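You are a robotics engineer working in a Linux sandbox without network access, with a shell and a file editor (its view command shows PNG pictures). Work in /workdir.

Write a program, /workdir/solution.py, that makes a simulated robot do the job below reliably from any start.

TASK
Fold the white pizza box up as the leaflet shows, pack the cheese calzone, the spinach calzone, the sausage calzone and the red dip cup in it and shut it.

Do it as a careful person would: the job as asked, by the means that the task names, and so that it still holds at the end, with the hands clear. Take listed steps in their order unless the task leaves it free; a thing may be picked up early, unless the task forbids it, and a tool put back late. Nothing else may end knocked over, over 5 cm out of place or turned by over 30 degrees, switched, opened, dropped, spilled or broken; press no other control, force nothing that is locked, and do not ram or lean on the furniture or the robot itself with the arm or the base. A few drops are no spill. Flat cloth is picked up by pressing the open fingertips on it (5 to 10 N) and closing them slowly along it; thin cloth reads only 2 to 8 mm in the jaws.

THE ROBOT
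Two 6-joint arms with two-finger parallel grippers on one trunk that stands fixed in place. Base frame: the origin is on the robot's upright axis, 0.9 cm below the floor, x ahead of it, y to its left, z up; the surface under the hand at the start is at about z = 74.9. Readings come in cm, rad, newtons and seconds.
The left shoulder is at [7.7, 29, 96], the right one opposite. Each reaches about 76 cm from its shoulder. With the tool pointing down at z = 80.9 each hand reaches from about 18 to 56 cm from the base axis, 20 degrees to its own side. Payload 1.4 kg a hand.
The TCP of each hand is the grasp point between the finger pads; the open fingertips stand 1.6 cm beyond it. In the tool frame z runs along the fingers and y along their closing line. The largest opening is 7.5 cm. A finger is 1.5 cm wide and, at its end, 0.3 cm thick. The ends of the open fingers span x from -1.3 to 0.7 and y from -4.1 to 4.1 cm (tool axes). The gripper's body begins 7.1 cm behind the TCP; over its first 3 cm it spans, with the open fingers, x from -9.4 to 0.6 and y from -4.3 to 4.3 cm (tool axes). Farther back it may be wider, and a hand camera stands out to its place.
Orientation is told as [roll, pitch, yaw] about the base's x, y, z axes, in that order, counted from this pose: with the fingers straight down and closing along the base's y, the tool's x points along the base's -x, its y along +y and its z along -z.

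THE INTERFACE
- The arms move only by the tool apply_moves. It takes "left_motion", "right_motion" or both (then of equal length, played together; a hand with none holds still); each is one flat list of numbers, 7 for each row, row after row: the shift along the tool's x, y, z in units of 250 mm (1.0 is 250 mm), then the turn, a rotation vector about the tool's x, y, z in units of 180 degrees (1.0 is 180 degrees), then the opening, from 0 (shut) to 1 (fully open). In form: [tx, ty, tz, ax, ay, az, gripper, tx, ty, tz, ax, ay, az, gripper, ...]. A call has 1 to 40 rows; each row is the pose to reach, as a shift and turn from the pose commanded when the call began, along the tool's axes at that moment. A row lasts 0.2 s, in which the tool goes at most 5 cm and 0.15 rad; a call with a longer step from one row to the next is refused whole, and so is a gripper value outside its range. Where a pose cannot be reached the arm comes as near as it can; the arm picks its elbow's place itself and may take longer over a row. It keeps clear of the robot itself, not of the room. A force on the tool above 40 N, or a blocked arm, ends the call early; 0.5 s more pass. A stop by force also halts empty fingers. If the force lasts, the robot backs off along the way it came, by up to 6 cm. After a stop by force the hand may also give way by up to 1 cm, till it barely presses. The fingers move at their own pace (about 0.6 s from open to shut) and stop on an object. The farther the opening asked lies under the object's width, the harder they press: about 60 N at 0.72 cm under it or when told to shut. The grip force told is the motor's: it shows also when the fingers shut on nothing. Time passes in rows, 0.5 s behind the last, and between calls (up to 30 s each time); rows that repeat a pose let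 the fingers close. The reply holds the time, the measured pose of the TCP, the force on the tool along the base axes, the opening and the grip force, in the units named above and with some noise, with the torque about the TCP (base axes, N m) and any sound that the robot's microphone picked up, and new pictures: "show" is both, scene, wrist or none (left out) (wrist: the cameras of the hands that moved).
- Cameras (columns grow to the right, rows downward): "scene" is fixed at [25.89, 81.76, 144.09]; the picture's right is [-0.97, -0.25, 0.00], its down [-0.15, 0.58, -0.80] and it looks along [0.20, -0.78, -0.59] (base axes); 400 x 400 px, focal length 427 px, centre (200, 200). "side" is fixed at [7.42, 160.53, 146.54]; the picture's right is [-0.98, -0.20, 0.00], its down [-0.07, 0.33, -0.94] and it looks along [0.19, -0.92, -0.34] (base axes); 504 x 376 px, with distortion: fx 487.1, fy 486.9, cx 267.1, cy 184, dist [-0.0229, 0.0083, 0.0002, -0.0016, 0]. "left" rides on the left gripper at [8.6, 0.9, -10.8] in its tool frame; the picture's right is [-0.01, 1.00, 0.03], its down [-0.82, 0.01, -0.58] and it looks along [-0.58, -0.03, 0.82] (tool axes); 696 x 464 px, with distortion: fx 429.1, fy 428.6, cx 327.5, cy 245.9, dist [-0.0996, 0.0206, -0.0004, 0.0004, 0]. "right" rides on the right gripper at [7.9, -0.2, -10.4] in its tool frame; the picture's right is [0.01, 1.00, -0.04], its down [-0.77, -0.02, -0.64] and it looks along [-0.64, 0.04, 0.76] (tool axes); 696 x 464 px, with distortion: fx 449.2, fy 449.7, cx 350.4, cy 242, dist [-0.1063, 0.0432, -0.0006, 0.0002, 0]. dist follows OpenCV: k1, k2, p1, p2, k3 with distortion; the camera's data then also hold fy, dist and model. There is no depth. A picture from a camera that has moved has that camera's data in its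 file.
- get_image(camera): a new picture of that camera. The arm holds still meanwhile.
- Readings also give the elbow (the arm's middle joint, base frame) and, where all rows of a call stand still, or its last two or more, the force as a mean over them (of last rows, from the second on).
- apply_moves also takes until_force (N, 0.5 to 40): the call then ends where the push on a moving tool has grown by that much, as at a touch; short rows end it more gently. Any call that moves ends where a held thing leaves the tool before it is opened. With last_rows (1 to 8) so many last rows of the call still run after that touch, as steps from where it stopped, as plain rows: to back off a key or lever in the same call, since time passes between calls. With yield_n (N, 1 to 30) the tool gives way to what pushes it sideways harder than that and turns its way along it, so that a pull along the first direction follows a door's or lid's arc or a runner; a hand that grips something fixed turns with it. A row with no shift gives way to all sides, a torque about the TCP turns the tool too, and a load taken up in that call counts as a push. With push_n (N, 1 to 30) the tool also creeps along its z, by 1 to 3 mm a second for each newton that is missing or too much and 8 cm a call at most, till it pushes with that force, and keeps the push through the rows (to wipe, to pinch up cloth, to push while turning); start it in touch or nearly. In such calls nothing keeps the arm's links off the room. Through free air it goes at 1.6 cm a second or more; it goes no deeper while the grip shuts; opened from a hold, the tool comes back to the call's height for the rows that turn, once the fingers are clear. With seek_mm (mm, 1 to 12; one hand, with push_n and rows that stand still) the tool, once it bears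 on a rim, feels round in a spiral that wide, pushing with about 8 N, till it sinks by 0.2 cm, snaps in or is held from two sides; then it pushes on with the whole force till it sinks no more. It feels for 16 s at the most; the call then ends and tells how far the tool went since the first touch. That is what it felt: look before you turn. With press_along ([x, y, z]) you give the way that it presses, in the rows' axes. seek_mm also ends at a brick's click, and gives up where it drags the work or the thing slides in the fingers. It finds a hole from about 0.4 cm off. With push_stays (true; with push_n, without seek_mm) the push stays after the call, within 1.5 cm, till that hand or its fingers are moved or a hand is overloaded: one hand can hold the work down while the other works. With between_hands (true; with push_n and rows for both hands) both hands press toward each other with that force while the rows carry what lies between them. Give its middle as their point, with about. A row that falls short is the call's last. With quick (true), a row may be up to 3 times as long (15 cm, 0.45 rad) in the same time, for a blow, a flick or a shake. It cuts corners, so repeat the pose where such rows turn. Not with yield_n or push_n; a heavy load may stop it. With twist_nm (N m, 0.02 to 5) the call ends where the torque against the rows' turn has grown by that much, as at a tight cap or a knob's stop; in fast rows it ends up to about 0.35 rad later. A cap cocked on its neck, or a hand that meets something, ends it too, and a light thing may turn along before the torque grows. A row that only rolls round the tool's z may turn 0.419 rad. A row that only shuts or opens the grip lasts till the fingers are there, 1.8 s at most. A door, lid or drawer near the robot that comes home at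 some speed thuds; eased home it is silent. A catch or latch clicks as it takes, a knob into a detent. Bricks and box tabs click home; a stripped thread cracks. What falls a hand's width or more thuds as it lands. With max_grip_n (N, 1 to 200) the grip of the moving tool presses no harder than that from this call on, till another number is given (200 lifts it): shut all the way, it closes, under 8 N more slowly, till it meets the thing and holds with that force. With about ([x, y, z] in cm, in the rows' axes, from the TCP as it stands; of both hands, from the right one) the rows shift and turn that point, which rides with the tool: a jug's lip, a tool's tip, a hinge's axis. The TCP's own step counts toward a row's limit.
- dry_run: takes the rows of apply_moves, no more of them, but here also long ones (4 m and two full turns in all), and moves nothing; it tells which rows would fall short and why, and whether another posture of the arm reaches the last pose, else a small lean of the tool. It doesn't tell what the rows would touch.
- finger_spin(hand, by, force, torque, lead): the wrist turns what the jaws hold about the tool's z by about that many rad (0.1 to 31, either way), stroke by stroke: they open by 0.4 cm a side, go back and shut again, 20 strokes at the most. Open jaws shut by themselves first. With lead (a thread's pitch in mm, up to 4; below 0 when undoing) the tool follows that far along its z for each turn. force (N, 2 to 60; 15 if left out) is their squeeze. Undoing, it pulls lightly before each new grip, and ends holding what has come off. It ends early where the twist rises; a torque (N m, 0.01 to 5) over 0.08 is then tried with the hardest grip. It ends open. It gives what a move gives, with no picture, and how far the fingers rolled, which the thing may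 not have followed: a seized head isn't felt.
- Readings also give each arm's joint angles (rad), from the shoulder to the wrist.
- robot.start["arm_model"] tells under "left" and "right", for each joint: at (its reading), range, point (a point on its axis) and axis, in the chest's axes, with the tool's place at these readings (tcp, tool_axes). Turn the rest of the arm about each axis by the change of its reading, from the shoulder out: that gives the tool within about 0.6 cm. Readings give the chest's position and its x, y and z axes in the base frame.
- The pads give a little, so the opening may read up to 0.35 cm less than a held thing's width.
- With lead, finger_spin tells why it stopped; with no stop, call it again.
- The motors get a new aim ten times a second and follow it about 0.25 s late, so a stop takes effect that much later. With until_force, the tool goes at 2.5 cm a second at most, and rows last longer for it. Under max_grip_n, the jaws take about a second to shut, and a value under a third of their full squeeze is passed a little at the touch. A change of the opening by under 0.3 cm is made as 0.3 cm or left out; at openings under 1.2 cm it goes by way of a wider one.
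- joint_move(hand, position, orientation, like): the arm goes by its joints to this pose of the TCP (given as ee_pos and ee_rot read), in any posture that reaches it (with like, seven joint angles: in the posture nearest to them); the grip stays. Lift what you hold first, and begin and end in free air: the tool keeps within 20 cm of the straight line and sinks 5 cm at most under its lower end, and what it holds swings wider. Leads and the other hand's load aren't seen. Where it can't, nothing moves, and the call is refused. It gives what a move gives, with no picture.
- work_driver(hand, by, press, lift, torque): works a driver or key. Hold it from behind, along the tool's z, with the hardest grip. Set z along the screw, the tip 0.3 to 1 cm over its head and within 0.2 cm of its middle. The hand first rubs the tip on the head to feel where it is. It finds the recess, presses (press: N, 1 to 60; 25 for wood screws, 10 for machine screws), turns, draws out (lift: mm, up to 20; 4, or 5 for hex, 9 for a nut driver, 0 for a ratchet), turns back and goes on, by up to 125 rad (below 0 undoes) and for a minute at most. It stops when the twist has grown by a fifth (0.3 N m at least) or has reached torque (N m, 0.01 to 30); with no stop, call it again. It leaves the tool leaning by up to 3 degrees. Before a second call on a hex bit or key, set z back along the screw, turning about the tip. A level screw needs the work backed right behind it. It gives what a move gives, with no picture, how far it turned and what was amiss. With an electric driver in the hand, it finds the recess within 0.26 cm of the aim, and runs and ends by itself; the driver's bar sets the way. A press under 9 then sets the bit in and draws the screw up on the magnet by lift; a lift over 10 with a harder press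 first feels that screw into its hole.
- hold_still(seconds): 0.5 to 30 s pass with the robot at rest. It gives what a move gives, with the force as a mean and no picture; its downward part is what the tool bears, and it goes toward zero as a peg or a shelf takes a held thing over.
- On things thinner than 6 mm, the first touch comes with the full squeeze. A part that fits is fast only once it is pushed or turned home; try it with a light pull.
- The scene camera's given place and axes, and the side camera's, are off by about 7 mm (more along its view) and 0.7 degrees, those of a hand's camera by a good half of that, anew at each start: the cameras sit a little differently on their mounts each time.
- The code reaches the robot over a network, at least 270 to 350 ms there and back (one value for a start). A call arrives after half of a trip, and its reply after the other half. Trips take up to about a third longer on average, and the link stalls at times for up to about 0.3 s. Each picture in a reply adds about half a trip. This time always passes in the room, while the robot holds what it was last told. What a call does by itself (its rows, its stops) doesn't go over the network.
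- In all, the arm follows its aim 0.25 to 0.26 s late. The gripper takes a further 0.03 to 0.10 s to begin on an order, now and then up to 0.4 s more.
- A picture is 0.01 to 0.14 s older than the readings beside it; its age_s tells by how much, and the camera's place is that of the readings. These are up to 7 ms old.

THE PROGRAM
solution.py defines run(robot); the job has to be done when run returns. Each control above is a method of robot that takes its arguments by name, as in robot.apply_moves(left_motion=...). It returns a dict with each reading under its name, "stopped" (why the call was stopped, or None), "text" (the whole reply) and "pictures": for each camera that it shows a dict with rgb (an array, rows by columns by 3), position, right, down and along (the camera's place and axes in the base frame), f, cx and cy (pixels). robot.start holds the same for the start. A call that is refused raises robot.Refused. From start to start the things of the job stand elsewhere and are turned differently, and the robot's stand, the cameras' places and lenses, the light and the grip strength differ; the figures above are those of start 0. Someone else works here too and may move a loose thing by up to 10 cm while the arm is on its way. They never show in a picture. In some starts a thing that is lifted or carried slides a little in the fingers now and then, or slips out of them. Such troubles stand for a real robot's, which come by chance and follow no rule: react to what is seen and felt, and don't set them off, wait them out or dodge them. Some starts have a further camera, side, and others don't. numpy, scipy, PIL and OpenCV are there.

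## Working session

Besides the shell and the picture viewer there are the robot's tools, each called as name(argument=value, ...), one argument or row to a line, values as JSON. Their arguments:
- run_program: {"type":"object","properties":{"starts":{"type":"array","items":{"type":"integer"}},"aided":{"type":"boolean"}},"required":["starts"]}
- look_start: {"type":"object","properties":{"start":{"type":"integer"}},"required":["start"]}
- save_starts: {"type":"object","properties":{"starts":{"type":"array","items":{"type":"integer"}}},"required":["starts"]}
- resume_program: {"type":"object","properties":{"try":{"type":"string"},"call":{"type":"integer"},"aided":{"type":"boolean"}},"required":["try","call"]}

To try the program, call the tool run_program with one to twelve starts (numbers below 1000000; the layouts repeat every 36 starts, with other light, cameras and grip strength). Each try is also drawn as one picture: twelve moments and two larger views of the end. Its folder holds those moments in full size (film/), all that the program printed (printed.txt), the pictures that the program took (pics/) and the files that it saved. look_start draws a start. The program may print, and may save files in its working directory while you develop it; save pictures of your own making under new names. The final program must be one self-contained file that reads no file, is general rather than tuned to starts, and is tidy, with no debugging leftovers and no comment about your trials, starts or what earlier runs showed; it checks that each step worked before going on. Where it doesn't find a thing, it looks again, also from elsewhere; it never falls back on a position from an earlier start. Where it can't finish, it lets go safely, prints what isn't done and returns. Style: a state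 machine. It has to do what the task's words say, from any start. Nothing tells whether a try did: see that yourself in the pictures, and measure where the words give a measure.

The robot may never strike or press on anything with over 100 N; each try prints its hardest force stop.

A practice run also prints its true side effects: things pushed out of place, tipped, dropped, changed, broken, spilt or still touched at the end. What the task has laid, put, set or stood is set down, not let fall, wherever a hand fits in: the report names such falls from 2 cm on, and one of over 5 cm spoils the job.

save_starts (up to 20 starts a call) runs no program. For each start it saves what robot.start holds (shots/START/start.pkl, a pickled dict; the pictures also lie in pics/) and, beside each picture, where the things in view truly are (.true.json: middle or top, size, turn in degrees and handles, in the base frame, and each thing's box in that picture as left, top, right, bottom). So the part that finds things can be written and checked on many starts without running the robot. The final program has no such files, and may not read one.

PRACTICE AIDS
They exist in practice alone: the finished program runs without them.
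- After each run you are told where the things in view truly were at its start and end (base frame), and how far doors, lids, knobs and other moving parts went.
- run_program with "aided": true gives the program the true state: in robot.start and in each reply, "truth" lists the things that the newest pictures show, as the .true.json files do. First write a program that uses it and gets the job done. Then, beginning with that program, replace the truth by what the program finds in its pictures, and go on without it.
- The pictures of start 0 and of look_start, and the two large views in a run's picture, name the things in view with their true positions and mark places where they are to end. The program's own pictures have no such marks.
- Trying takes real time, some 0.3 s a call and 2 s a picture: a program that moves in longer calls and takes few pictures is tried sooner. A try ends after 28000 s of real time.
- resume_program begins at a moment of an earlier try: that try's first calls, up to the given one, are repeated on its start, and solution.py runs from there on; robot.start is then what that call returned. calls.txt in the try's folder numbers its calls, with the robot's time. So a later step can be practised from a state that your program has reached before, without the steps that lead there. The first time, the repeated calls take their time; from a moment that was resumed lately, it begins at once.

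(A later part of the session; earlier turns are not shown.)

```bash
cd /workdir && for s in 1 9 15; do echo == $s; cut -c1-175 runs/075_start$s/notes.txt; done
```

```text
== 1
[20] SURVEY [44.5 11.2 73.8] 160 ([44.6, 11.2, 73.4], 159.0) inland 20.4 ca[31. 39.] ca[ 60. -38.] ca[69. 31.] cu[ 30. -40.] [ 0.7 -0.1 -0.9] [ 0.1  0.1 -0.2]
[31] 20 Pinch s+ r(-20,1,6,46)  v0.71 ^46 s+=18(19) be+=0(0) | 44.6 11.1 159 e0.1,0.1,0
[55] 31 Sweep s+ l(0,1,0,-20,-20) r(-6,4,30,90,225) v0.70 sw164/11 ^159 s+=88(89) be+=-34(-32) | 44.6 11.1 160 e0.2,0.2,-1
[63] 55 Move s+ l(0,-1,0,1)  v1.00 ^88 s+=87(78) be+=-34(-30) | 40.3 9.3 177 e0.1,0.2,-1
[74] 63 Pinch s- l(-10,-1,3,46)  v0.83 ^10 s-=10(12) be-=0(0) | 40.8 9.0 178 e0.1,0.3,-0
[90] 74 Sweep s+ l(30,-1,0,-10,-10) r(-6,4,42,90,225) v0.64 sw168/3 ^160 s+=91(93) be+=-37(-37) | 40.9 9.3 178 e0.1,-0.0,-0
[116] 90 Sweep s- l(-20,-1,3,-3,-5) r(0,4,42,90,180) v0.42 sw161/13 ^107 s-=63(61) be-=-0(0) | 40.7 9.7 180 e0.2,0.2,0
[141] 116 Sweep s- l(-30,-1,0,-10,-10) r(0,8,30,45,135) v0.42 sw163/9 ^142 s-=84(58) be-=-4(2) | 41.5 10.4 180 e0.1,0.2,0
[162] 141 Sweep s- l(-40,1,3,-3,-5) r(6,0,42,90,180) v0.39 sw168/8 ^142 s-=84(84) be-=-5(-3) | 41.8 10.8 180 e0.1,0.2,0
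[175] 162 Pinch inner l(0,1,2.5,46)  v0.96 ^22 inner=5(9) rim=6(4) | 42.0 10.6 180 e-0.1,0.2,0
[193] 175 Ear fe- l(15,315,225) r(0,26,0,0,180) v0.90 sw143/6 ^143 fe-=74(93) s-=80(93) | 41.9 10.6 180 e-0.0,0.2,0
[212] 193 Ear be+ l(15,225,90) r(-6,26,42,90,180) v0.82 sw172/8 ^165 be+=86(88) s+=83(87) | 41.8 10.6 180 e0.1,0.3,0
[232] 212 Ear fe+ l(15,180,270) r(-6,26,0,0,180) v0.75 sw144/8 ^147 fe+=77(77) s+=86(88) | 41.8 10.7 180 e0.1,0.2,0
[252] 232 Ear be- r(30,45,135) l(0,-8,30,270,90) v0.58 sw173/7 ^162 be-=86(88) s-=77(80) | 41.9 10.5 180 e-0.0,0.4,0
[259] 252 Move s- l(-10,-1,3,1)  v0.86 ^86 s-=85(84) be-=85(88) | 41.7 10.5 180 e-0.0,0.3,-0
[268] 259 Move s+ r(-10,1,0,1)  v0.95 ^87 s+=87(87) be+=86(89) | 38.4 8.6 177 e0.0,0.3,0
[308] 268 Roll front l(10,1,5) r(0,4,30,90,270) v0.51 sw168/7 sw258/7 ^91 front=52(54) rim=36(21) inner=72(90) s+=88(83) s-=84(95) fe+=86(76) fe-=83(91) | 39.5 10.8 170 e0.7,-
[316] 308 Move s- l(-20,1,0,1)  v0.88 ^87 s-=85(81) be-=85(86) | 35.6 15.0 177 e0.2,0.1,-1
[343]   heard click, click
[352] 316 Roll front l(10,1,3.5) r(6,4,30,90,270) v0.55 sw198/2 sw266/8 ^90 front=90(90) rim=88(86) inner=91(94) s+=90(89) s-=89(89) fe+=90(90) fe-=90(90) | 36.7 15.0 175 e-0.
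[365] 352 Pinch w- r(0,-1,0,46)  v1.00 ^10 w-=10(12) | 36.1 14.9 175 e0.1,0.5,0
[373] 365 Move front l(0,1,0,1)  v1.00 ^90 front=90(90) rim=86(86) | 40.5 15.4 177 e-0.2,0.3,0
[395]   disagrees left -4
[396] 373 Sweep w- r(20,1,-6,-10,-10) l(6,30,42,270,45) v0.57 sw177/10 ^172 w-=93(91) | 40.2 14.6 177 e0.4,0.4,0
[403] 396 Move s+ l(10,1,-3,1)  v0.87 ^90 s+=89(85) be+=86(84) | 40.6 15.1 175 e-0.5,0.3,1
[410] 403 Move front l(-10,1,-3,1)  v0.83 ^90 front=90(90) rim=84(86) | 40.1 15.4 177 e-0.1,0.2,1
[423] 410 Pinch w+ r(0,1,-4,36)  v0.45 ^16 w+=16(6) | 40.0 15.7 178 e-0.1,-0.1,0
[431] 423 Move s+ l(-10,-1,3,1)  v0.81 ^89 s+=89(63) be+=86(84) | 42.3 14.7 178 e0.2,0.2,-1
[449]   disagrees left 3
[450] 431 Sweep w+ r(-40,1,0,-3,-5) l(0,22,42,315,180) v0.39 sw177/5 ^35 w+=16(13) | 42.3 14.2 178 e0.4,0.2,-0
[475]   disagrees left 7
[476] 450 Sweep w+ r(-20,-1,6,-10,-10) l(6,26,42,270,180) v0.44 sw138/12 ^120 w+=71(71) | 42.3 14.0 179 e0.4,0.1,0
[493] 476 Sweep w+ r(-30,1,0,-20,-20) l(0,18,15,315,180) v0.42 sw175/4 ^172 w+=92(91) | 42.3 14.0 179 e0.4,0.1,-0
[507] 493 Pinch flap r(0,-1,-4,46)  v0.94 ^47 flap=20(23) | 42.6 14.4 179 e0.1,0.3,0
[528] 507 Sweep flap r(0,-1,0,-10,-10) l(0,18,30,315,180) v0.84 sw151/6 ^147 flap=76(78) | 42.5 14.3 179 e0.4,0.1,0
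[546] 528 Carry cup [ 30. -40.] r(260,0,-15,0,0,30) v0.94 to [5.1 5.5]-0 w5.42 d[-0.  -0.2  0.3] seen [5.9 5.2] 0.4 true [5.2 5.4 1.4] 0
[563] 546 Carry calzone [31. 39.] l(0,0,0,0,0,2) v1.00 to [ 5.1 -3.1]90 w4.9 d[-0.1 -0.  -0.1] seen [ 5.1 -3.6] 0.2 true [ 4.4 -3.8  1.2] 0
[581] 563 Carry calzone [ 60. -38.] r(0,-12,-40,0,0,2) v0.53 to [-5.1  3.3]-90 w4.84 d[-0.1  0.  -0. ] seen [-5.3  3.1] 1.0 true [-5.7  3.6  1.2] 0
[592] 581 Carry calzone [69. 31.] l(0,-12,-45,0,1.5,3) v-0.16 to [ 0. 21.]90 seen [-25.7 -17.1] 1.9 true [-25.8 -17.    0.9] 0
[592] FAULT PACK the calzone is not between the fingers
[604] RECOVER [42.3 14.4 73.3] 179 ([42.1, 14.5, 73.4], 179.0) inland 18.0 ca[37. 18.] ca[48. 10.] ca[69. 31.] cu[36.  9.] s+=89(64)
[621] 604 Carry calzone [69. 31.] l(0,-12,-45,-5,0,3) v-0.23 to [ 0. 21.]90 w4.81 d[ 0.1 -0.   0.1] seen [-0. 21.] 1.0 true [ 0.1 20.   1.2] 0
[635] 621 Carry calzone [42. -7.] l(0,0,-15,0,0,1) v0.72 to [-3.1 -5. ]180 w4.73 d[-0.1  0.   0.2] seen [-3.8 -5.1] 0.5 true [-3.4 -5.4  1.2] 0
[647] 635 LiftLid back r(1,29,1,-20,0) l(0,1) v0.90 ^0 back=0(4) lid=-4(-0) flap=76(76) w+=90(92) w-=93(91) be+=86(88) be-=85(84) | 42.0 14.8 178 e-0.0,0.1,1
[660] 647 LiftLid back r(1,26,1,-20,0) l(10,1) v0.68 ^6 back=6(4) lid=-4(-3) flap=76(76) w+=90(91) w-=93(92) be+=86(88) be-=85(84) | 41.6 14.7 178 e0.3,0.3,0
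[673] 660 LiftLid back r(1,29,1,0,0) l(0,1) v0.55 ^5 back=5(5) lid=-4(-4) flap=76(76) w+=90(91) w-=93(91) be+=86(88) be-=85(83) | 42.0 15.2 177 e-0.1,-0.1,1
[675]   disagrees right 50
[676]   disagrees right 44
[682] 673 Move s+ r(-20,1,3,1)  v0.78 ^89 s+=88(83) be+=86(88) | 39.6 6.8 181 e-0.1,0.2,-1
[696] 682 LiftLid back r(1,29,1,-20,10) l(10,1) v0.61 ^5 back=5(6) lid=-4(-3) flap=76(73) w+=90(91) w-=93(93) be+=86(88) be-=85(86) | 39.4 7.0 179 e0.1,0.2,1
[709] 696 LiftLid back r(1,26,1,0,10) l(10,1) v0.48 ^6 back=6(5) lid=-4(-3) flap=76(73) w+=90(91) w-=93(93) be+=86(88) be-=85(86) | 39.3 7.4 179 e0.2,0.0,1
[717] END SHUT faults 1 cpu 88
== 9
[19] SURVEY [47.6  8.8 75.2] 174 ([47.8, 8.8, 75.0], 174.0) inland 26.7 ca[ 49. -48.] ca[29. 38.] ca[31. 52.] cu[ 33. -33.] [ 0.3  0.5 -0.2] [-0.2  0.2  0.1]
[33] 19 Pinch s+ r(-40,1,0,46)  v0.57 ^12 s+=12(12) be+=0(0) | 47.4 8.4 174 e0.3,0.3,0
[56] 33 Sweep s+ l(20,-1,3,-10,-10) r(-6,8,42,90,180) v0.59 sw160/10 ^152 s+=85(87) be+=-32(-31) | 47.6 8.6 172 e0.3,0.2,-0
[69] 56 Carry calzone [29. 38.] l(180,0,0,0,0,1) v0.97 to [ 10.9 -38.2]8 w4.58 d[-0.  -0.   0.1] seen [ 11.  -38.2] 0.2 true [ 11.7 -38.    0.9] 0
[76] 69 Move s+ l(0,-1,0,1)  v1.00 ^86 s+=85(63) be+=-32(-30) | 39.9 15.2 177 e0.6,0.1,-0
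[89] 76 Pinch s- l(-10,-1,0,46)  v0.81 ^12 s-=12(24) be-=0(0) | 40.2 15.2 177 e0.1,0.3,-0
[106] 89 Sweep s+ l(30,1,0,-10,-10) r(-6,4,42,90,225) v0.60 sw164/4 ^159 s+=90(90) be+=-35(-36) | 40.1 15.3 177 e0.3,0.4,0
[113] 106 Move s+ r(-20,1,0,1)  v0.90 ^90 s+=86(86) be+=-35(-36) | 40.3 14.5 184 e0.3,0.3,0
[137] 113 Sweep s- l(-40,1,0,-3,-5) r(6,4,42,90,180) v0.50 sw161/11 ^140 s-=82(83) be-=-1(1) | 40.4 14.8 184 e0.1,0.3,1
[149] 137 Pinch inner l(0,1,2.5,46)  v0.96 ^23 inner=5(9) rim=7(3) | 40.4 14.6 185 e0.1,0.3,0
[167] 149 Ear fe- l(0,0,270) r(-6,26,15,45,180) v0.93 sw135/6 ^132 fe-=68(68) s-=80(80) | 40.4 14.7 185 e0.1,0.2,0
[186] 167 Ear be+ l(15,225,90) r(-6,26,42,90,180) v0.53 sw171/8 ^170 be+=89(92) s+=82(84) | 40.2 14.6 185 e0.3,0.4,0
[194] 186 Move s- l(-30,1,0,1)  v0.85 ^87 s-=82(81) be-=-1(-1) | 40.2 15.0 178 e0.5,0.5,-0
[214] 194 Ear be- r(30,45,225) l(0,-8,42,315,225) v0.75 sw167/7 ^165 be-=86(85) s-=73(73) | 40.8 15.3 178 e0.2,0.2,0
[235] 214 Ear fe+ l(15,180,270) r(-6,26,0,0,180) v0.68 sw144/8 ^147 fe+=77(75) s+=86(88) | 40.8 15.1 178 e0.2,0.4,0
[243] 235 Move s- l(-20,-1,0,1)  v0.84 ^86 s-=82(78) be-=86(87) | 40.3 15.2 178 e0.5,0.3,0
[250] 243 Move s- l(-10,-1,3,1)  v0.80 ^86 s-=82(81) be-=86(87) | 35.0 15.2 177 e0.3,0.2,-0
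[295]   disagrees right 17
[296] 250 Roll front l(10,1,5) r(-6,4,30,90,270) v0.58 sw169/8 sw254/7 ^91 front=52(55) rim=51(16) inner=57(85) s+=90(89) s-=82(81) fe+=87(76) fe-=81(67) | 35.7 15.4 175 e-0.1
[317]   heard click, click
[326] 296 Roll front l(0,1,3.5) r(0,4,30,90,270) v0.50 sw196/2 sw263/5 ^90 front=90(90) rim=84(86) inner=95(94) s+=91(89) s-=89(89) fe+=90(90) fe-=90(90) | 36.0 17.4 173 e0.4,
[340] 326 Pinch w- r(0,-1,0,46)  v1.00 ^18 w-=18(14) | 35.7 17.6 171 e0.4,0.6,1
[349] 340 Move front l(0,1,0,1)  v1.00 ^90 front=90(90) rim=82(86) | 40.5 15.6 177 e0.3,0.3,0
[372]   disagrees left -4
[373] 349 Sweep w- r(20,1,-6,-10,-10) l(6,30,42,270,45) v0.57 sw178/9 ^172 w-=93(93) | 40.1 15.1 178 e0.7,0.4,-1
[388] 373 Pinch w+ r(0,1,-4,36)  v0.53 ^16 w+=16(16) | 40.4 15.1 177 e0.4,0.5,-0
[396] 388 Move s+ l(10,1,-3,1)  v0.87 ^91 s+=89(92) be+=89(92) | 45.2 15.1 176 e0.4,0.4,0
[421] 396 Sweep w+ l(30,-1,0,-20,-20) r(0,34,42,90,225) v0.53 sw177/9 ^172 w+=92(93) | 45.3 15.1 176 e0.4,0.4,-0
[434] 421 Pinch flap r(10,-1,-4,46)  v0.84 ^48 flap=19(22) | 45.4 15.8 176 e0.3,0.4,0
[458] 434 Sweep flap r(20,-1,0,-20,-20) l(0,18,15,315,180) v0.75 sw161/7 ^160 flap=84(86) | 45.6 15.9 176 e0.1,0.3,0
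[472] 458 Carry calzone [42. 48.] l(180,0,-10,0,0,6) v0.71 to [-5.1  3.3]-90 w4.7 d[ 0.2 -0.  -0.2] seen [-5.   3.2] 0.4 true [-5.1  3.   1.2] 0
[487] 472 Carry calzone [31. 52.] l(180,0,0,0,0,5) v0.88 to [3.1 5.5]-0 w4.9 d[ 0.3  0.  -0.2] seen [3.  5.3] 0.2 true [3.  5.3 1.2] 0
[499] 487 Carry calzone [ 49. -48.] r(180,12,-45,0,1.5,2) v0.47 to [ 5.1 -3.1]90 seen [-7.6 63.1] 1.4 true [-9.3 61.3  0.9] 1
[499] FAULT PACK right arm: stopped in row 6 (right hand): the held thing left the tool; the commanded pose is now the measured
[512] RECOVER [45.5 15.8 75.1] 176 ([45.7, 16.2, 75.0], 176.0) inland 24.6 ca[50. 12.] ca[42. 11.] ca[ 49. -48.] cu[ 33. -33.]
[519] 512 Carry calzone [ 49. -48.] r(180,0,-40,5,1.5,2) v0.35 to [ 5.1 -3.1]90 seen [-7.  63.1] 2.4 true [-11.1  61.    0.9] 0
[519] FAULT PACK the calzone is not between the fingers
[532] RECOVER [45.6 15.8 75.1] 177 ([45.7, 16.2, 75.0], 176.0) inland 24.7 ca[51. 12.] ca[42. 11.] ca[ 52. -45.] cu[ 33. -33.]
[549] 532 Carry cup [ 33. -33.] r(300,0,0,0,0,21) v0.70 to [ 0. 25.]-90 w5.31 d[-0.1  0.1 -0.2] seen [-0.3 24.8] 0.2 true [-0.6 25.1  1.5] 0
[562] 549 Carry cup [44. -9.] l(300,0,-25,0,0,10) v0.86 to [-5.1 -5. ]-60 w5.45 d[-0.1  0.2 -0.3] seen [-5.3 -4.7] 0.2 true [-5.  -4.6  1.5] 0
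[578] 562 Carry calzone [ 52. -45.] r(180,0,-10,0,0,3) v0.58 to [ 0. 21.]90 w4.9 d[ 0.1  0.  -0.1] seen [-0.  21.1] 0.8 true [-0.4 21.5  1.2] 0
[594] 578 Carry calzone [44. -5.] l(0,0,-25,0,0,0) v0.73 to [ 5.1 -3.1]90 w4.61 d[0.2 0.  0.3] seen [ 4.9 -3.4] 0.8 true [ 5.  -3.7  1.2] 0
[606] 594 LiftLid back r(1,26,1,-20,0) l(0,1) v0.84 ^0 back=0(6) lid=-4(-3) flap=84(86) w+=90(90) w-=93(95) be+=89(91) be-=86(84) | 45.4 16.3 176 e0.2,0.2,-0
[619] 606 LiftLid back r(1,29,1,-20,0) l(-40,1) v0.65 ^6 back=6(6) lid=-4(-4) flap=83(86) w+=90(91) w-=93(96) be+=89(91) be-=86(85) | 45.4 16.6 175 e0.2,0.1,-0
[627] 619 Move front l(-10,1,-3,1)  v0.83 ^90 front=90(90) rim=78(86) | 40.2 7.4 179 e0.2,0.3,0
[642] 627 LiftLid back r(1,29,1,0,10) l(10,1) v0.72 ^6 back=6(7) lid=-4(-6) flap=83(86) w+=90(91) w-=93(96) be+=89(90) be-=86(83) | 39.9 7.8 178 e0.5,0.1,-0
[655] 642 LiftLid back r(1,26,1,-20,10) l(10,1) v0.55 ^5 back=5(5) lid=-4(-5) flap=83(86) w+=90(90) w-=93(96) be+=89(90) be-=86(82) | 40.3 8.6 177 e-0.0,-0.5,1
[663] 655 Move s+ r(0,1,3,1)  v0.88 ^89 s+=88(93) be+=89(90) | 39.4 0.8 179 e0.1,0.0,0
[670] END SHUT faults 2 cpu 85
== 15
[17] SURVEY [43.9  8.6 73.8] 205 ([43.3, 8.7, 73.8], -155.0) inland 20.7 ca[42. 48.] ca[52. 51.] ca[ 47. -35.] cu[ 29. -19.] [-0.   0.3 -0.2] [-0.5 -0.1  0.5]
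[29] 17 Pinch s+ l(10,-1,-6,46)  v0.81 ^45 s+=18(19) be+=0(0) | 44.0 8.7 205 e-0.6,0.1,0
[43] 29 Pinch s- l(-20,1,3,46)  v0.76 ^0 s-=0(0) be-=0(0) | 43.6 9.1 205 e-0.3,-0.0,-0
[55] 43 Pinch s- l(-10,1,6,46)  v0.75 ^11 s-=11(11) be-=0(0) | 43.6 9.3 205 e-0.5,-0.1,-0
[83] 55 Sweep s+ r(-20,-1,6,-20,-20) l(-6,4,42,270,135) v0.67 sw159/15 ^151 s+=90(90) be+=-19(-19) | 43.9 9.1 205 e-0.5,-0.0,0
[90] 83 Move s+ l(0,-1,0,1)  v1.00 ^90 s+=87(87) be+=-19(-19) | 40.5 15.2 193 e-0.4,-0.1,-0
[117] 90 Sweep s- l(-40,1,0,-3,-5) r(6,4,42,90,180) v0.50 sw160/13 ^139 s-=82(82) be-=-1(0) | 40.5 15.3 193 e-0.4,0.1,-0
[130] 117 Pinch inner l(0,1,2.5,46)  v0.95 ^24 inner=6(18) rim=7(-3) | 40.7 15.1 193 e-0.6,0.1,-0
[149] 130 Ear fe- l(15,315,225) r(6,26,0,0,180) v0.89 sw139/6 ^140 fe-=73(73) s-=78(80) | 40.6 15.2 193 e-0.5,-0.0,-0
[168] 149 Ear be+ l(15,225,90) r(0,26,42,90,180) v0.83 sw168/8 ^164 be+=87(87) s+=82(83) | 40.8 15.3 193 e-0.6,0.0,1
[181] 168 Carry cup [ 29. -19.] r(300,0,0,0,0,5) v0.96 to [17.3 51.7]107 w5.32 d[ 0.  -0.  -0.1] seen [17.2 51.3] 0.2 true [17.  51.2  1.1] 0
[188] 181 Move s+ r(-20,1,0,1)  v0.90 ^87 s+=87(87) be+=87(87) | 40.2 15.2 178 e-0.3,0.0,0
[210] 188 Ear be- r(30,45,225) l(6,-8,42,270,180) v0.77 sw171/7 ^171 be-=90(88) s-=73(74) | 40.5 15.2 177 e-0.5,0.0,1
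[230] 210 Ear fe+ l(15,180,270) r(-6,26,0,0,180) v0.87 sw146/7 ^144 fe+=76(74) s+=86(87) | 40.5 15.1 177 e-0.5,0.1,1
[238] 230 Move s- l(-20,1,0,1)  v0.90 ^86 s-=83(81) be-=90(91) | 40.2 15.1 177 e-0.4,0.0,-0
[277]   heard click, click
[284] 238 Roll front l(0,1,5) r(0,4,30,90,270) v0.45 sw170/8 sw263/11 ^91 front=90(90) rim=80(86) inner=100(94) s+=89(89) s-=89(89) fe+=90(90) fe-=90(90) | 40.5 16.6 174 e-0.1
[297] 284 Pinch w- r(0,-1,-4,46)  v0.94 ^14 w-=14(14) | 40.3 16.6 173 e-0.1,0.3,0
[320]   disagrees left 8
[321] 297 Sweep w- r(20,-1,-3,-10,-10) l(6,26,30,315,90) v0.56 sw178/10 ^172 w-=93(93) | 40.5 16.6 174 e-0.3,0.2,-1
[328] 321 Move front l(0,1,0,1)  v1.00 ^90 front=90(90) rim=78(86) | 42.6 15.4 177 e-0.2,0.1,-0
[342] 328 Pinch w+ r(-20,1,-4,36)  v0.59 ^5 w+=5(2) | 42.9 15.3 177 e-0.5,0.2,-0
[354] 342 Pinch w+ r(-30,1,-4,46)  v0.49 ^21 w+=21(17) | 43.2 15.4 177 e-0.6,0.1,0
[375] 354 Sweep w+ l(20,-1,-3,-10,-10) r(6,34,42,90,180) v0.41 sw167/8 ^149 w+=80(79) | 43.3 15.0 177 e-0.1,0.3,-1
[393] 375 Sweep w+ r(-30,1,0,-20,-20) l(0,18,15,315,180) v0.45 sw171/3 ^162 w+=87(89) | 43.6 15.2 176 e-0.4,0.1,-0
[406] 393 Pinch flap r(10,-1,-4,46)  v0.84 ^48 flap=20(22) | 43.7 15.5 176 e-0.5,-0.0,-0
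[427] 406 Sweep flap r(0,-1,-3,-20,-20) l(6,18,15,315,180) v0.76 sw160/7 ^157 flap=82(41) | 44.2 15.3 174 e-1.0,0.2,2
[443] 427 Sweep flap r(10,-1,0,-20,-20) l(0,18,15,270,180) v0.76 sw164/3 ^158 flap=87(74) | 44.0 15.3 174 e-0.8,0.2,2
[444] 443 Carry calzone [42. 48.] l(0,0,-5,0,0,4) v0.79 to [3.1 5.5]180 seen [  5.1 -32.3] 1.4 true [ 11.3 -35.7   0.8] 0
[458] 444 Carry calzone [35. 52.] l(0,0,-5,0,0,4) v0.79 to [3.1 5.5]180 w4.89 d[-0.2 -0.  -0.2] seen [3.4 5.5] 0.3 true [3.6 5.7 1.1] 0
[470] 458 Carry calzone [52. 51.] l(0,0,-10,-5,0,2) v0.71 to [ 5.1 -3.1]90 w4.72 d[-0.2  0.  -0.2] seen [ 5.4 -3.1] 0.4 true [ 4.8 -3.6  1.1] 0
[490] 470 Carry calzone [ 47. -35.] r(0,-12,-40,0,0,2) v0.60 to [-5.1  3.3]-90 w4.81 d[ 0.3 -0.1  0.4] seen [-5.2  3.4] 1.0 true [-5.3  3.3  1.1] 0
[506] 490 Carry cup [ 36. -39.] r(40,0,0,0,0,21) v0.70 to [ 0. 25.]-90 w5.4 d[0.1 0.1 0.4] seen [ 0.2 25. ] 0.2 true [ 0.5 25.2  1.4] 0
[524] 506 Carry cup [ 41. -10.] l(300,0,-25,0,0,10) v0.86 to [-5.1 -5. ]-60 w5.45 d[-0.1  0.2 -0.1] seen [-5.  -4.8] 0.3 true [-5.2 -4.4  1.4] 0
[538] 524 LiftLid back r(1,29,1,-20,0) l(0,1) v0.90 ^0 back=0(2) lid=-4(-2) flap=87(74) w+=87(87) w-=93(84) be+=86(87) be-=90(88) | 43.6 16.0 176 e-0.5,-0.2,-1
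[552] 538 LiftLid back r(1,26,1,-20,0) l(0,1) v0.68 ^6 back=6(2) lid=-4(-2) flap=87(74) w+=87(87) w-=93(85) be+=86(87) be-=90(87) | 43.6 16.2 175 e-0.5,-0.2,-0
[560] 552 Move s+ l(-10,-1,3,1)  v0.83 ^89 s+=88(87) be+=86(86) | 39.4 7.5 178 e-0.5,-0.2,1
[573] 560 LiftLid back r(1,29,1,0,10) l(10,1) v0.72 ^6 back=6(5) lid=-4(-6) flap=87(73) w+=87(86) w-=93(88) be+=86(86) be-=90(89) | 39.3 7.6 179 e-0.4,0.0,0
[575]   disagrees left 6
[576]   disagrees left 5
[591] 573 LiftLid back r(1,26,1,-20,10) l(10,1) v0.55 ^44 back=6(7) lid=-4(-7) flap=87(73) w+=87(85) w-=93(88) be+=86(86) be-=90(90) | 39.7 6.6 177 e-0.7,-2.2,0
[605]   disagrees right 40
[607] 591 LiftLid back r(1,29,1,0,10) l(10,1) v0.38 ^9 back=6(6) lid=-3(-9) flap=86(73) w+=87(86) w-=93(88) be+=86(86) be-=90(90) | 39.6 6.0 177 e-1.4,-2.7,-1
[615] END SHUT faults 0 cpu 68
```

```bash
cd /workdir && for s in 2 5 7 11 18; do echo == $s; sed -E 's/ e-?[0-9.]+,.*$//' runs/075_start$s/notes.txt | cut -c1-150; done
```

```text
== 2
[16] SURVEY [49.8  4.3 74.8] 162 ([49.5, 4.4, 74.9], 162.0) inland 14.7 ca[ 68. -35.] ca[62. 39.] ca[41. 35.] cu[ 71. -43.] [-0.2  0.1  0.3] [-0.1 -0.
[27] 16 Pinch s+ r(-30,1,6,46)  v0.61 ^49 s+=21(23) be+=0(0) | 50.2 4.3 162
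[52] 27 Sweep s+ l(10,1,0,-20,-20) r(-6,4,42,90,225) v0.64 sw165/11 ^160 s+=90(75) be+=-35(-48) | 50.3 4.6 162
[67] 52 Sweep s+ l(30,-1,0,-10,-10) r(-6,4,42,90,225) v0.64 sw164/3 ^159 s+=92(91) be+=-37(-37) | 50.6 4.9 163
[67] FAULT SIDES a calzone is out of reach
[80] RECOVER [50.8  4.8 74.8] 162 ([50.5, 4.7, 74.9], 162.0) inland 15.8 ca[ 68. -35.] ca[62. 39.] ca[41. 35.] cu[ 71. -43.] fe+=-37(-53)
[80] FAULT SIDES a calzone is out of reach
[91] RECOVER [50.9  4.8 74.8] 162 ([50.5, 4.7, 74.9], 162.0) inland 15.8 ca[ 68. -35.] ca[62. 39.] ca[41. 35.] cu[ 71. -43.] fe+=-37(-53)
[91] FAULT SIDES a calzone is out of reach
[102] RECOVER [50.9  4.8 74.8] 162 ([50.5, 4.7, 74.9], 162.0) inland 15.9 ca[ 68. -35.] ca[62. 39.] ca[41. 35.] cu[ 71. -43.] fe+=-37(-54)
[102] END SIDES faults 3 cpu 18
== 5
[19] SURVEY [32.9 17.2 75.2] 183 ([33.0, 17.0, 75.0], -177.0) inland 14.7 ca[ 38. -46.] ca[52. 43.] cu[ 42. -27.] [-0.2 -0.2 -0.1] [0.  0.  0.4]
[31] FIND_FOOD [32.9 17.2 75.2] 183 ([33.0, 17.0, 75.0], -177.0) inland 14.7 ca[ 38. -46.] ca[51. 43.] ca[24. 43.] cu[ 42. -28.]
[43] 31 Pinch s- l(0,1,0,46)  v1.00 ^2 s-=2(1) be-=0(0) | 33.1 17.5 183
[55] 43 Pinch s- l(0,-1,6,46)  v0.85 ^6 s-=6(6) be-=0(0) | 32.7 17.4 183
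[66] 55 Pinch s- l(-10,1,-3,46)  v0.78 ^51 s-=20(20) be-=0(0) | 32.2 17.8 184
[91] 66 Sweep s- l(-30,1,0,-10,-10) r(0,8,30,90,135) v0.51 sw161/11 ^139 s-=81(81) be-=0(-4) | 32.2 17.9 184
[105] 91 Carry cup [ 42. -28.] r(20,0,0,0,0,0) v0.98 to [-8.6 57.7]-124 w5.34 d[-0.1 -0.1 -0.1] seen [-8.6 58.5] 0.2 true [-9.5 57.5  1.1] 0
[116] 105 Move s- l(-40,-1,3,1)  v0.74 ^81 s-=64(65) be-=0(-4) | 38.1 13.8 178
[139] 116 Sweep s- l(-20,-1,0,-3,-5) r(6,4,15,90,315) v0.46 sw163/7 ^139 s-=82(80) be-=-1(-2) | 37.9 13.9 179
[147] 139 Move s- l(-30,-1,3,1)  v0.59 ^87 s-=82(82) be-=-1(-2) | 40.4 14.8 177
[158] 147 Pinch s+ l(0,1,-6,36)  v0.61 ^9 s+=9(10) be+=0(0) | 39.8 14.8 178
[168] 158 Move s- l(-40,-1,3,0.5)  v-0.26 ^85 s-=55(54) be-=-1(-2) | 39.3 14.5 179
[195] 168 Sweep s- l(-30,-1,3,-3,-5) r(6,0,42,45,270) v0.38 sw167/12 ^141 s-=84(82) be-=-1(-3) | 39.7 15.1 179
[203] 195 Move s- l(-30,-1,3,0.5)  v-0.70 ^87 s-=84(83) be-=-1(-3) | 42.5 14.9 178
[221] 203 Sweep s+ l(20,1,-3,-10,-10) r(6,4,42,90,180) v0.48 sw172/4 ^26 s+=10(12) be+=0(-36) | 42.5 15.2 178
[229] END SIDES faults 0 cpu 55
== 7
[20] SURVEY [44.4  5.5 74. ] 165 ([44.5, 5.7, 73.8], 165.0) inland 19.5 ca[ 58. -33.] ca[49. 51.] ca[34. 35.] cu[ 56. -43.] [0.  0.5 0.1] [-0.1  0.   
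[34] 20 Pinch s+ r(-20,1,6,46)  v0.71 ^0 s+=0(1) be+=0(0) | 43.8 5.6 165
[47] 34 Pinch s+ r(-30,1,0,46)  v0.64 ^3 s+=3(4) be+=0(0) | 43.4 5.6 165
[59] 47 Pinch s+ l(20,1,0,36)  v0.57 ^4 s+=4(18) be+=0(0) | 42.0 5.7 164
[77] 59 Sweep s+ l(20,1,-3,-20,-20) r(-6,0,30,90,225) v0.69 sw169/4 ^15 s+=5(3) be+=0(-38) | 42.0 5.9 164
[88] 77 Pinch s- r(30,-1,-6,46)  v0.61 ^0 s-=0(0) be-=0(0) | 42.1 5.3 164
[99] 88 Pinch s+ r(-10,1,3,36)  v0.62 ^39 s+=12(22) be+=0(-38) | 42.1 5.6 164
[123] 99 Sweep s+ l(0,1,-6,-10,-10) r(-6,0,30,90,225) v0.61 sw164/11 ^160 s+=90(90) be+=-36(-39) | 42.7 5.7 163
[130] 123 Move s+ r(-10,1,0,1)  v0.95 ^90 s+=87(87) be+=-36(-37) | 37.8 5.7 177
[145] 130 Pinch s- l(-10,1,6,46)  v0.81 ^0 s-=0(1) be-=0(0) | 37.8 5.9 177
[156] 145 Pinch s- l(-20,1,0,46)  v0.74 ^0 s-=0(-0) be-=0(0) | 37.9 5.8 177
[167] 156 Pinch s- l(-20,1,3,46)  v0.55 ^0 s-=0(0) be-=0(0) | 38.3 6.1 177
[181] 167 Pinch s- l(-10,1,6,36)  v0.49 ^1 s-=1(1) be-=0(0) | 38.4 6.2 176
[196] 181 Pinch s- r(40,-1,-3,46)  v0.46 ^2 s-=2(2) be-=0(0) | 38.8 5.5 176
[213] 196 Carry calzone [34. 35.] l(0,0,0,0,0,0) v0.97 to [  2.7 -42.4]-176 w4.73 d[-0.1 -0.  -0.1] seen [  3.1 -42.4] 0.6 true [  2.9 -42.    0.9] 0
[220] END SIDES faults 0 cpu 20
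== 11
[19] SURVEY [34.5 25.2 74.5] 181 ([35.1, 24.9, 74.3], -179.0) inland 14.1 ca[48. 54.] ca[ 56. -20.] ca[29. 57.] cu[ 35. -21.] [-0.1  0.2  0.2] [ 0.  -
[33] 19 Pinch s- l(0,1,0,46)  v1.00 ^11 s-=11(10) be-=0(0) | 34.0 25.7 182
[58] 33 Sweep s- l(-20,-1,3,-10,-10) r(6,4,42,90,270) v0.50 sw160/11 ^147 s-=84(84) be-=-10(-27) | 34.4 25.8 182
[67] 58 Move s- l(0,1,0,1)  v0.76 ^86 s-=84(77) be-=-10(-31) | 42.8 24.3 178
[78] 67 Pinch s+ l(0,1,0,36)  v0.85 ^10 s+=10(11) be+=0(0) | 42.6 23.8 176
[114]   disagrees right -6
[114]   disagrees right -9
[115] 78 Sweep s+ l(20,1,3,-10,-10) r(-6,8,42,45,180) v0.49 sw159/23 ^150 s+=90(90) be+=-16(-48) | 43.0 24.8 176
[123] 115 Move s+ l(0,-1,0,1)  v1.00 ^90 s+=87(68) be+=-16(-39) | 41.0 24.1 184
[145]   disagrees right -29
[145]   disagrees right -19
[146] 123 Sweep s- l(-40,1,0,-3,-5) r(6,4,42,90,180) v0.50 sw166/10 ^148 s-=88(88) be-=-15(-16) | 41.1 24.3 184
[165]   disagrees right -8
[165]   disagrees right -10
[166] 146 Sweep s+ l(30,-1,0,-10,-10) r(6,8,42,90,180) v0.45 sw139/8 ^124 s+=90(65) be+=-16(-27) | 41.5 24.5 183
[193]   disagrees right -6
[193]   disagrees right -5
[194] 166 Sweep s+ l(30,1,0,-20,-20) r(-6,8,42,45,225) v0.46 sw167/16 ^158 s+=95(95) be+=-40(-36) | 42.1 25.0 183
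[207] 194 Pinch inner l(0,1,2.5,46)  v0.96 ^41 inner=16(12) rim=0(2) | 41.9 24.8 183
[228] 207 Ear fe+ l(15,180,270) r(0,26,15,90,180) v0.89 sw145/8 ^13 fe+=2(96) s+=95(99) | 42.5 24.8 182
[250] 228 Ear be+ l(0,0,90) r(-6,26,42,90,180) v0.79 sw172/10 ^19 be+=4(102) s+=95(102) | 46.4 25.9 175
[258] 250 Move s+ l(-10,1,0,1)  v0.89 ^95 s+=86(86) be+=4(100) | 38.6 24.3 177
[278] 258 Ear fe- l(15,315,270) r(-6,26,15,45,180) v0.88 sw145/8 ^153 fe-=82(80) s-=79(80) | 38.3 24.3 177
[297] 278 Ear be- l(15,315,90) r(0,26,42,90,180) v0.83 sw168/8 ^170 be-=90(92) s-=81(81) | 38.4 24.6 177
[324]   disagrees right -7
[325] 297 Roll front l(0,1,5) r(0,1,42,90,270) v0.47 sw175/6 sw259/3 ^2 front=1(32) rim=-1(0) inner=29(53) s+=85(94) s-=81(74) fe+=2(96) fe-=82(85) | 
[347]   disagrees right -5
[348] 325 Roll front l(-10,1,3.5) r(0,1,42,90,270) v0.45 sw177/3 sw258/2 ^1 front=1(90) rim=-1(86) inner=29(94) s+=85(89) s-=81(89) fe+=2(90) fe-=82(9
[359] 348 Pinch w- r(10,-1,-4,46)  v0.84 ^17 w-=17(11) | 38.3 24.7 176
[382]   disagrees left -12
[383] 359 Sweep w- r(40,-1,0,-20,-20) l(6,26,30,315,90) v0.54 sw178/10 ^172 w-=92(88) | 38.5 24.9 177
[386] 383 Move front l(0,1,0,1)  v1.00 ^1 front=1(90) rim=-1(86) | 38.7 25.1 177
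[386] FAULT FLAPS the wall is not between the fingers
[398]   disagrees left 52
[398]   disagrees left 69
[398] RECOVER [38.4 25.  74.1] 177 ([39.9, 24.5, 74.3], 177.0) inland 18.0 ca[48. 54.] ca[ 56. -20.] ca[29. 57.] cu[ 35. -21.] front=1(90) rim=-1(86) 
[401] 398 Move front l(-10,1,-3,1)  v0.83 ^1 front=1(90) rim=-1(86) | 38.5 25.0 177
[401] FAULT FLAPS the wall is not between the fingers
[413]   disagrees left 50
[413]   disagrees left 72
[413] RECOVER [38.5 25.  74.2] 177 ([40.0, 24.5, 74.3], 177.0) inland 18.1 ca[48. 54.] ca[ 56. -20.] ca[29. 57.] cu[ 35. -21.] front=1(90) rim=-1(86) 
[420] 413 Move s+ l(0,1,-3,1)  v0.81 ^88 s+=88(86) be+=4(93) | 42.5 24.1 177
[432] 420 Pinch w+ r(-10,1,4,36)  v0.69 ^3 w+=3(4) | 42.9 23.8 177
[444] 432 Pinch w+ r(-30,1,0,46)  v0.61 ^19 w+=19(21) | 43.7 23.4 177
[466] 444 Sweep w+ l(20,-1,-3,-10,-10) r(6,34,42,90,180) v0.41 sw169/9 ^153 w+=84(85) | 43.7 24.5 177
[477] 466 Pinch flap r(10,-1,-4,36)  v0.69 ^38 flap=12(11) | 44.4 24.8 177
[497] 477 Sweep flap r(10,-1,-3,-20,-20) l(6,18,15,315,180) v0.77 sw149/6 ^150 flap=78(72) | 43.8 24.6 177
[512] 497 Carry calzone [29. 57.] l(0,0,0,0,0,4) v0.85 to [3.1 5.5]180 w4.9 d[-0.   0.  -0.1] seen [3.4 5.5] 0.6 true [3.6 5.5 1.1] 0
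[526] 512 Carry calzone [48. 54.] l(0,0,-5,0,0,2) v0.92 to [ 5.1 -3.1]90 w4.9 d[-0.2 -0.   0.1] seen [ 5.2 -2.9] 0.6 true [ 4.9 -3.6  1.1] 0
[538] 526 Carry cup [ 35. -21.] l(260,0,-40,0,0,11) v0.84 to [-5.1 -5. ]-30 w5.45 d[0.  0.  0.2] seen [-4.8 -5. ] 1.0 true [-5.5 -5.6  1.4] 0
[552] 538 Carry calzone [ 56. -20.] r(0,0,-15,0,0,9) v0.64 to [ 0. 21.]-90 w4.93 d[-0.1 -0.  -0. ] seen [ 0.1 21.3] 0.7 true [ 0.4 21.5  1.1] 0
[569] 552 Carry calzone [42.  3.] l(180,0,0,0,0,1) v0.85 to [-5.1  3.3]90 w4.78 d[ 0.1 -0.  -0.1] seen [-4.8  2.7] 0.6 true [-4.8  3.3  1.1] 0
[578] 569 Carry calzone [39. 29.] l(0,24,20,0,0,0) v0.43 to [ 5.1 -3.1]90 seen [ 5.3 -3.4] 0.2 true [ 5.2 -3.5  1.1] 0
[578] FAULT PACK left arm: stopped in row 8 (left hand): the held thing left the tool; the commanded pose is now the measured o
[590]   disagrees left 84
[590] RECOVER [43.5 24.6 74.2] 177 ([45.1, 24.0, 74.3], 177.0) inland 23.1 ca[48. 21.] ca[40. 19.] ca[39. 29.] cu[49. 29.] front=0(90) rim=-1(86) inne
[590] END PACK faults 3 cpu 81
== 18
[19] SURVEY [38.9 17.  74.7] 179 ([39.9, 17.2, 74.6], 179.0) inland 17.7 ca[41. 54.] ca[53. 50.] ca[ 34. -44.] cu[ 28. -30.] [ 0.8 -0.  -0.6] [-0.1 -0
[34] 19 Pinch s- l(0,1,0,46)  v0.98 ^16 s-=16(15) be-=0(0) | 40.3 16.9 182
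[57]   disagrees right 20
[57]   disagrees right 20
[58] 34 Sweep s- l(-40,1,0,-10,-10) r(6,4,42,45,270) v0.61 sw161/10 ^139 s-=77(77) be-=-1(-0) | 40.5 17.2 182
[70] 58 Pinch s+ l(0,-1,6,36)  v0.59 ^12 s+=12(11) be+=0(0) | 40.7 17.2 181
[95]   disagrees right 14
[95]   disagrees right 14
[96] 70 Sweep s- l(-30,1,0,-3,-5) r(6,4,42,45,270) v0.54 sw164/11 ^137 s-=79(79) be-=-1(-0) | 41.3 17.9 181
[104] 96 Move s- l(-20,-1,0,1)  v0.90 ^88 s-=79(80) be-=-1(-0) | 43.0 18.1 177
[128]   disagrees right 21
[128]   disagrees left 16
[128]   disagrees right 17
[128]   disagrees left 15
[129] 104 Sweep s+ l(20,1,0,-10,-10) r(0,8,30,90,225) v0.54 sw163/11 ^160 s+=91(62) be+=-36(-36) | 43.3 18.1 177
[133]   disagrees left 18
[134]   disagrees left 21
[156]   disagrees left 16
[156]   disagrees left 17
[157] 129 Sweep s+ l(30,-1,0,-20,-20) r(0,8,30,90,225) v0.50 sw164/15 ^162 s+=97(61) be+=-45(-48) | 43.4 18.0 177
[162]   disagrees right 35
[163]   disagrees right 36
[182] 157 Sweep s+ r(-30,1,0,-20,-20) l(6,-8,30,270,180) v0.47 sw142/8 ^128 s+=97(97) be+=-45(-46) | 43.5 18.3 178
[193] 182 Pinch inner l(0,1,2.5,46)  v0.96 ^33 inner=11(13) rim=3(1) | 43.5 18.4 178
[217] 193 Ear fe+ l(15,225,270) r(0,26,0,0,180) v0.90 sw146/11 ^19 fe+=5(95) s+=97(100) | 45.2 17.2 174
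[236] 217 Ear fe- l(15,0,270) r(6,26,15,90,135) v0.85 sw138/6 ^140 fe-=73(71) s-=70(71) | 45.2 16.6 174
[258]   disagrees scene 24
[258]   disagrees right 13
[258]   disagrees left 2
[259] 236 Ear be+ l(0,0,90) r(-6,26,42,90,180) v0.78 sw162/9 ^19 be+=5(0) s+=97(99) | 45.1 16.7 174
[260]   disagrees right -11
[261] 259 Ear be+ l(15,225,90) r(-6,26,42,90,180) v0.73 ^5 be+=5(0) s+=97(99) | 45.1 16.7 174
[261] FAULT EARS the box has moved
[274] RECOVER [49.9 17.1 74.5] 167 ([51.2, 17.0, 74.6], 167.0) inland 28.8 ca[53. 50.] ca[41. 54.] ca[ 34. -44.] cu[ 28. -30.] be+=5(14) fe+=4(94)
[281] 274 Move s+ l(0,-1,0,1)  v1.00 ^97 s+=87(84) be+=5(12) | 40.6 15.3 177
[300] 281 Ear be+ r(30,90,270) l(0,0,30,270,180) v0.69 sw43/7 ^21 be+=5(18) s+=96(81) | 40.6 15.5 176
[319]   disagrees right 28
[319]   disagrees left 2
[320] 300 Ear be+ l(15,180,90) r(-6,26,42,90,180) v0.58 sw169/8 ^172 be+=97(88) s+=78(76) | 42.9 16.7 172
[327] 320 Move s+ r(-30,1,0,1)  v0.85 ^87 s+=87(83) be+=97(88) | 38.3 14.1 176
[346] 327 Ear be- r(30,90,270) l(0,-8,30,270,90) v0.75 sw166/7 ^172 be-=91(91) s-=71(71) | 38.4 13.5 176
[353] 346 Move s- l(0,1,3,1)  v0.92 ^86 s-=80(79) be-=91(91) | 38.1 13.8 176
[380]   disagrees right 16
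[381] 353 Roll front l(0,1,5) r(0,4,30,90,270) v0.51 sw170/6 sw265/2 ^1 front=1(46) rim=5(4) inner=26(61) s+=86(103) s-=80(76) fe+=3(90) fe-=72(69) | 
[385]   disagrees left 26
[404] 381 Roll front l(-10,1,3.5) r(0,4,30,45,180) v0.52 sw180/3 sw265/2 ^1 front=1(48) rim=5(2) inner=26(12) s+=86(103) s-=80(77) fe+=3(87) fe-=73(65
[428] 404 Roll front l(0,1,5) r(0,4,30,45,180) v0.41 sw180/4 sw265/2 ^1 front=1(39) rim=5(5) inner=26(44) s+=86(102) s-=80(77) fe+=3(87) fe-=68(63) | 
[436] 428 Move s+ l(-10,-1,-3,1)  v0.83 ^87 s+=87(87) be+=97(95) | 40.7 9.7 192
[460]   disagrees left 20
[461] 436 Roll front l(10,1,3.5) r(0,4,30,90,270) v0.50 sw179/4 sw265/2 ^0 front=0(37) rim=5(-0) inner=26(11) s+=87(88) s-=80(77) fe+=3(88) fe-=63(65)
[469] END FRONT faults 1 cpu 71
```

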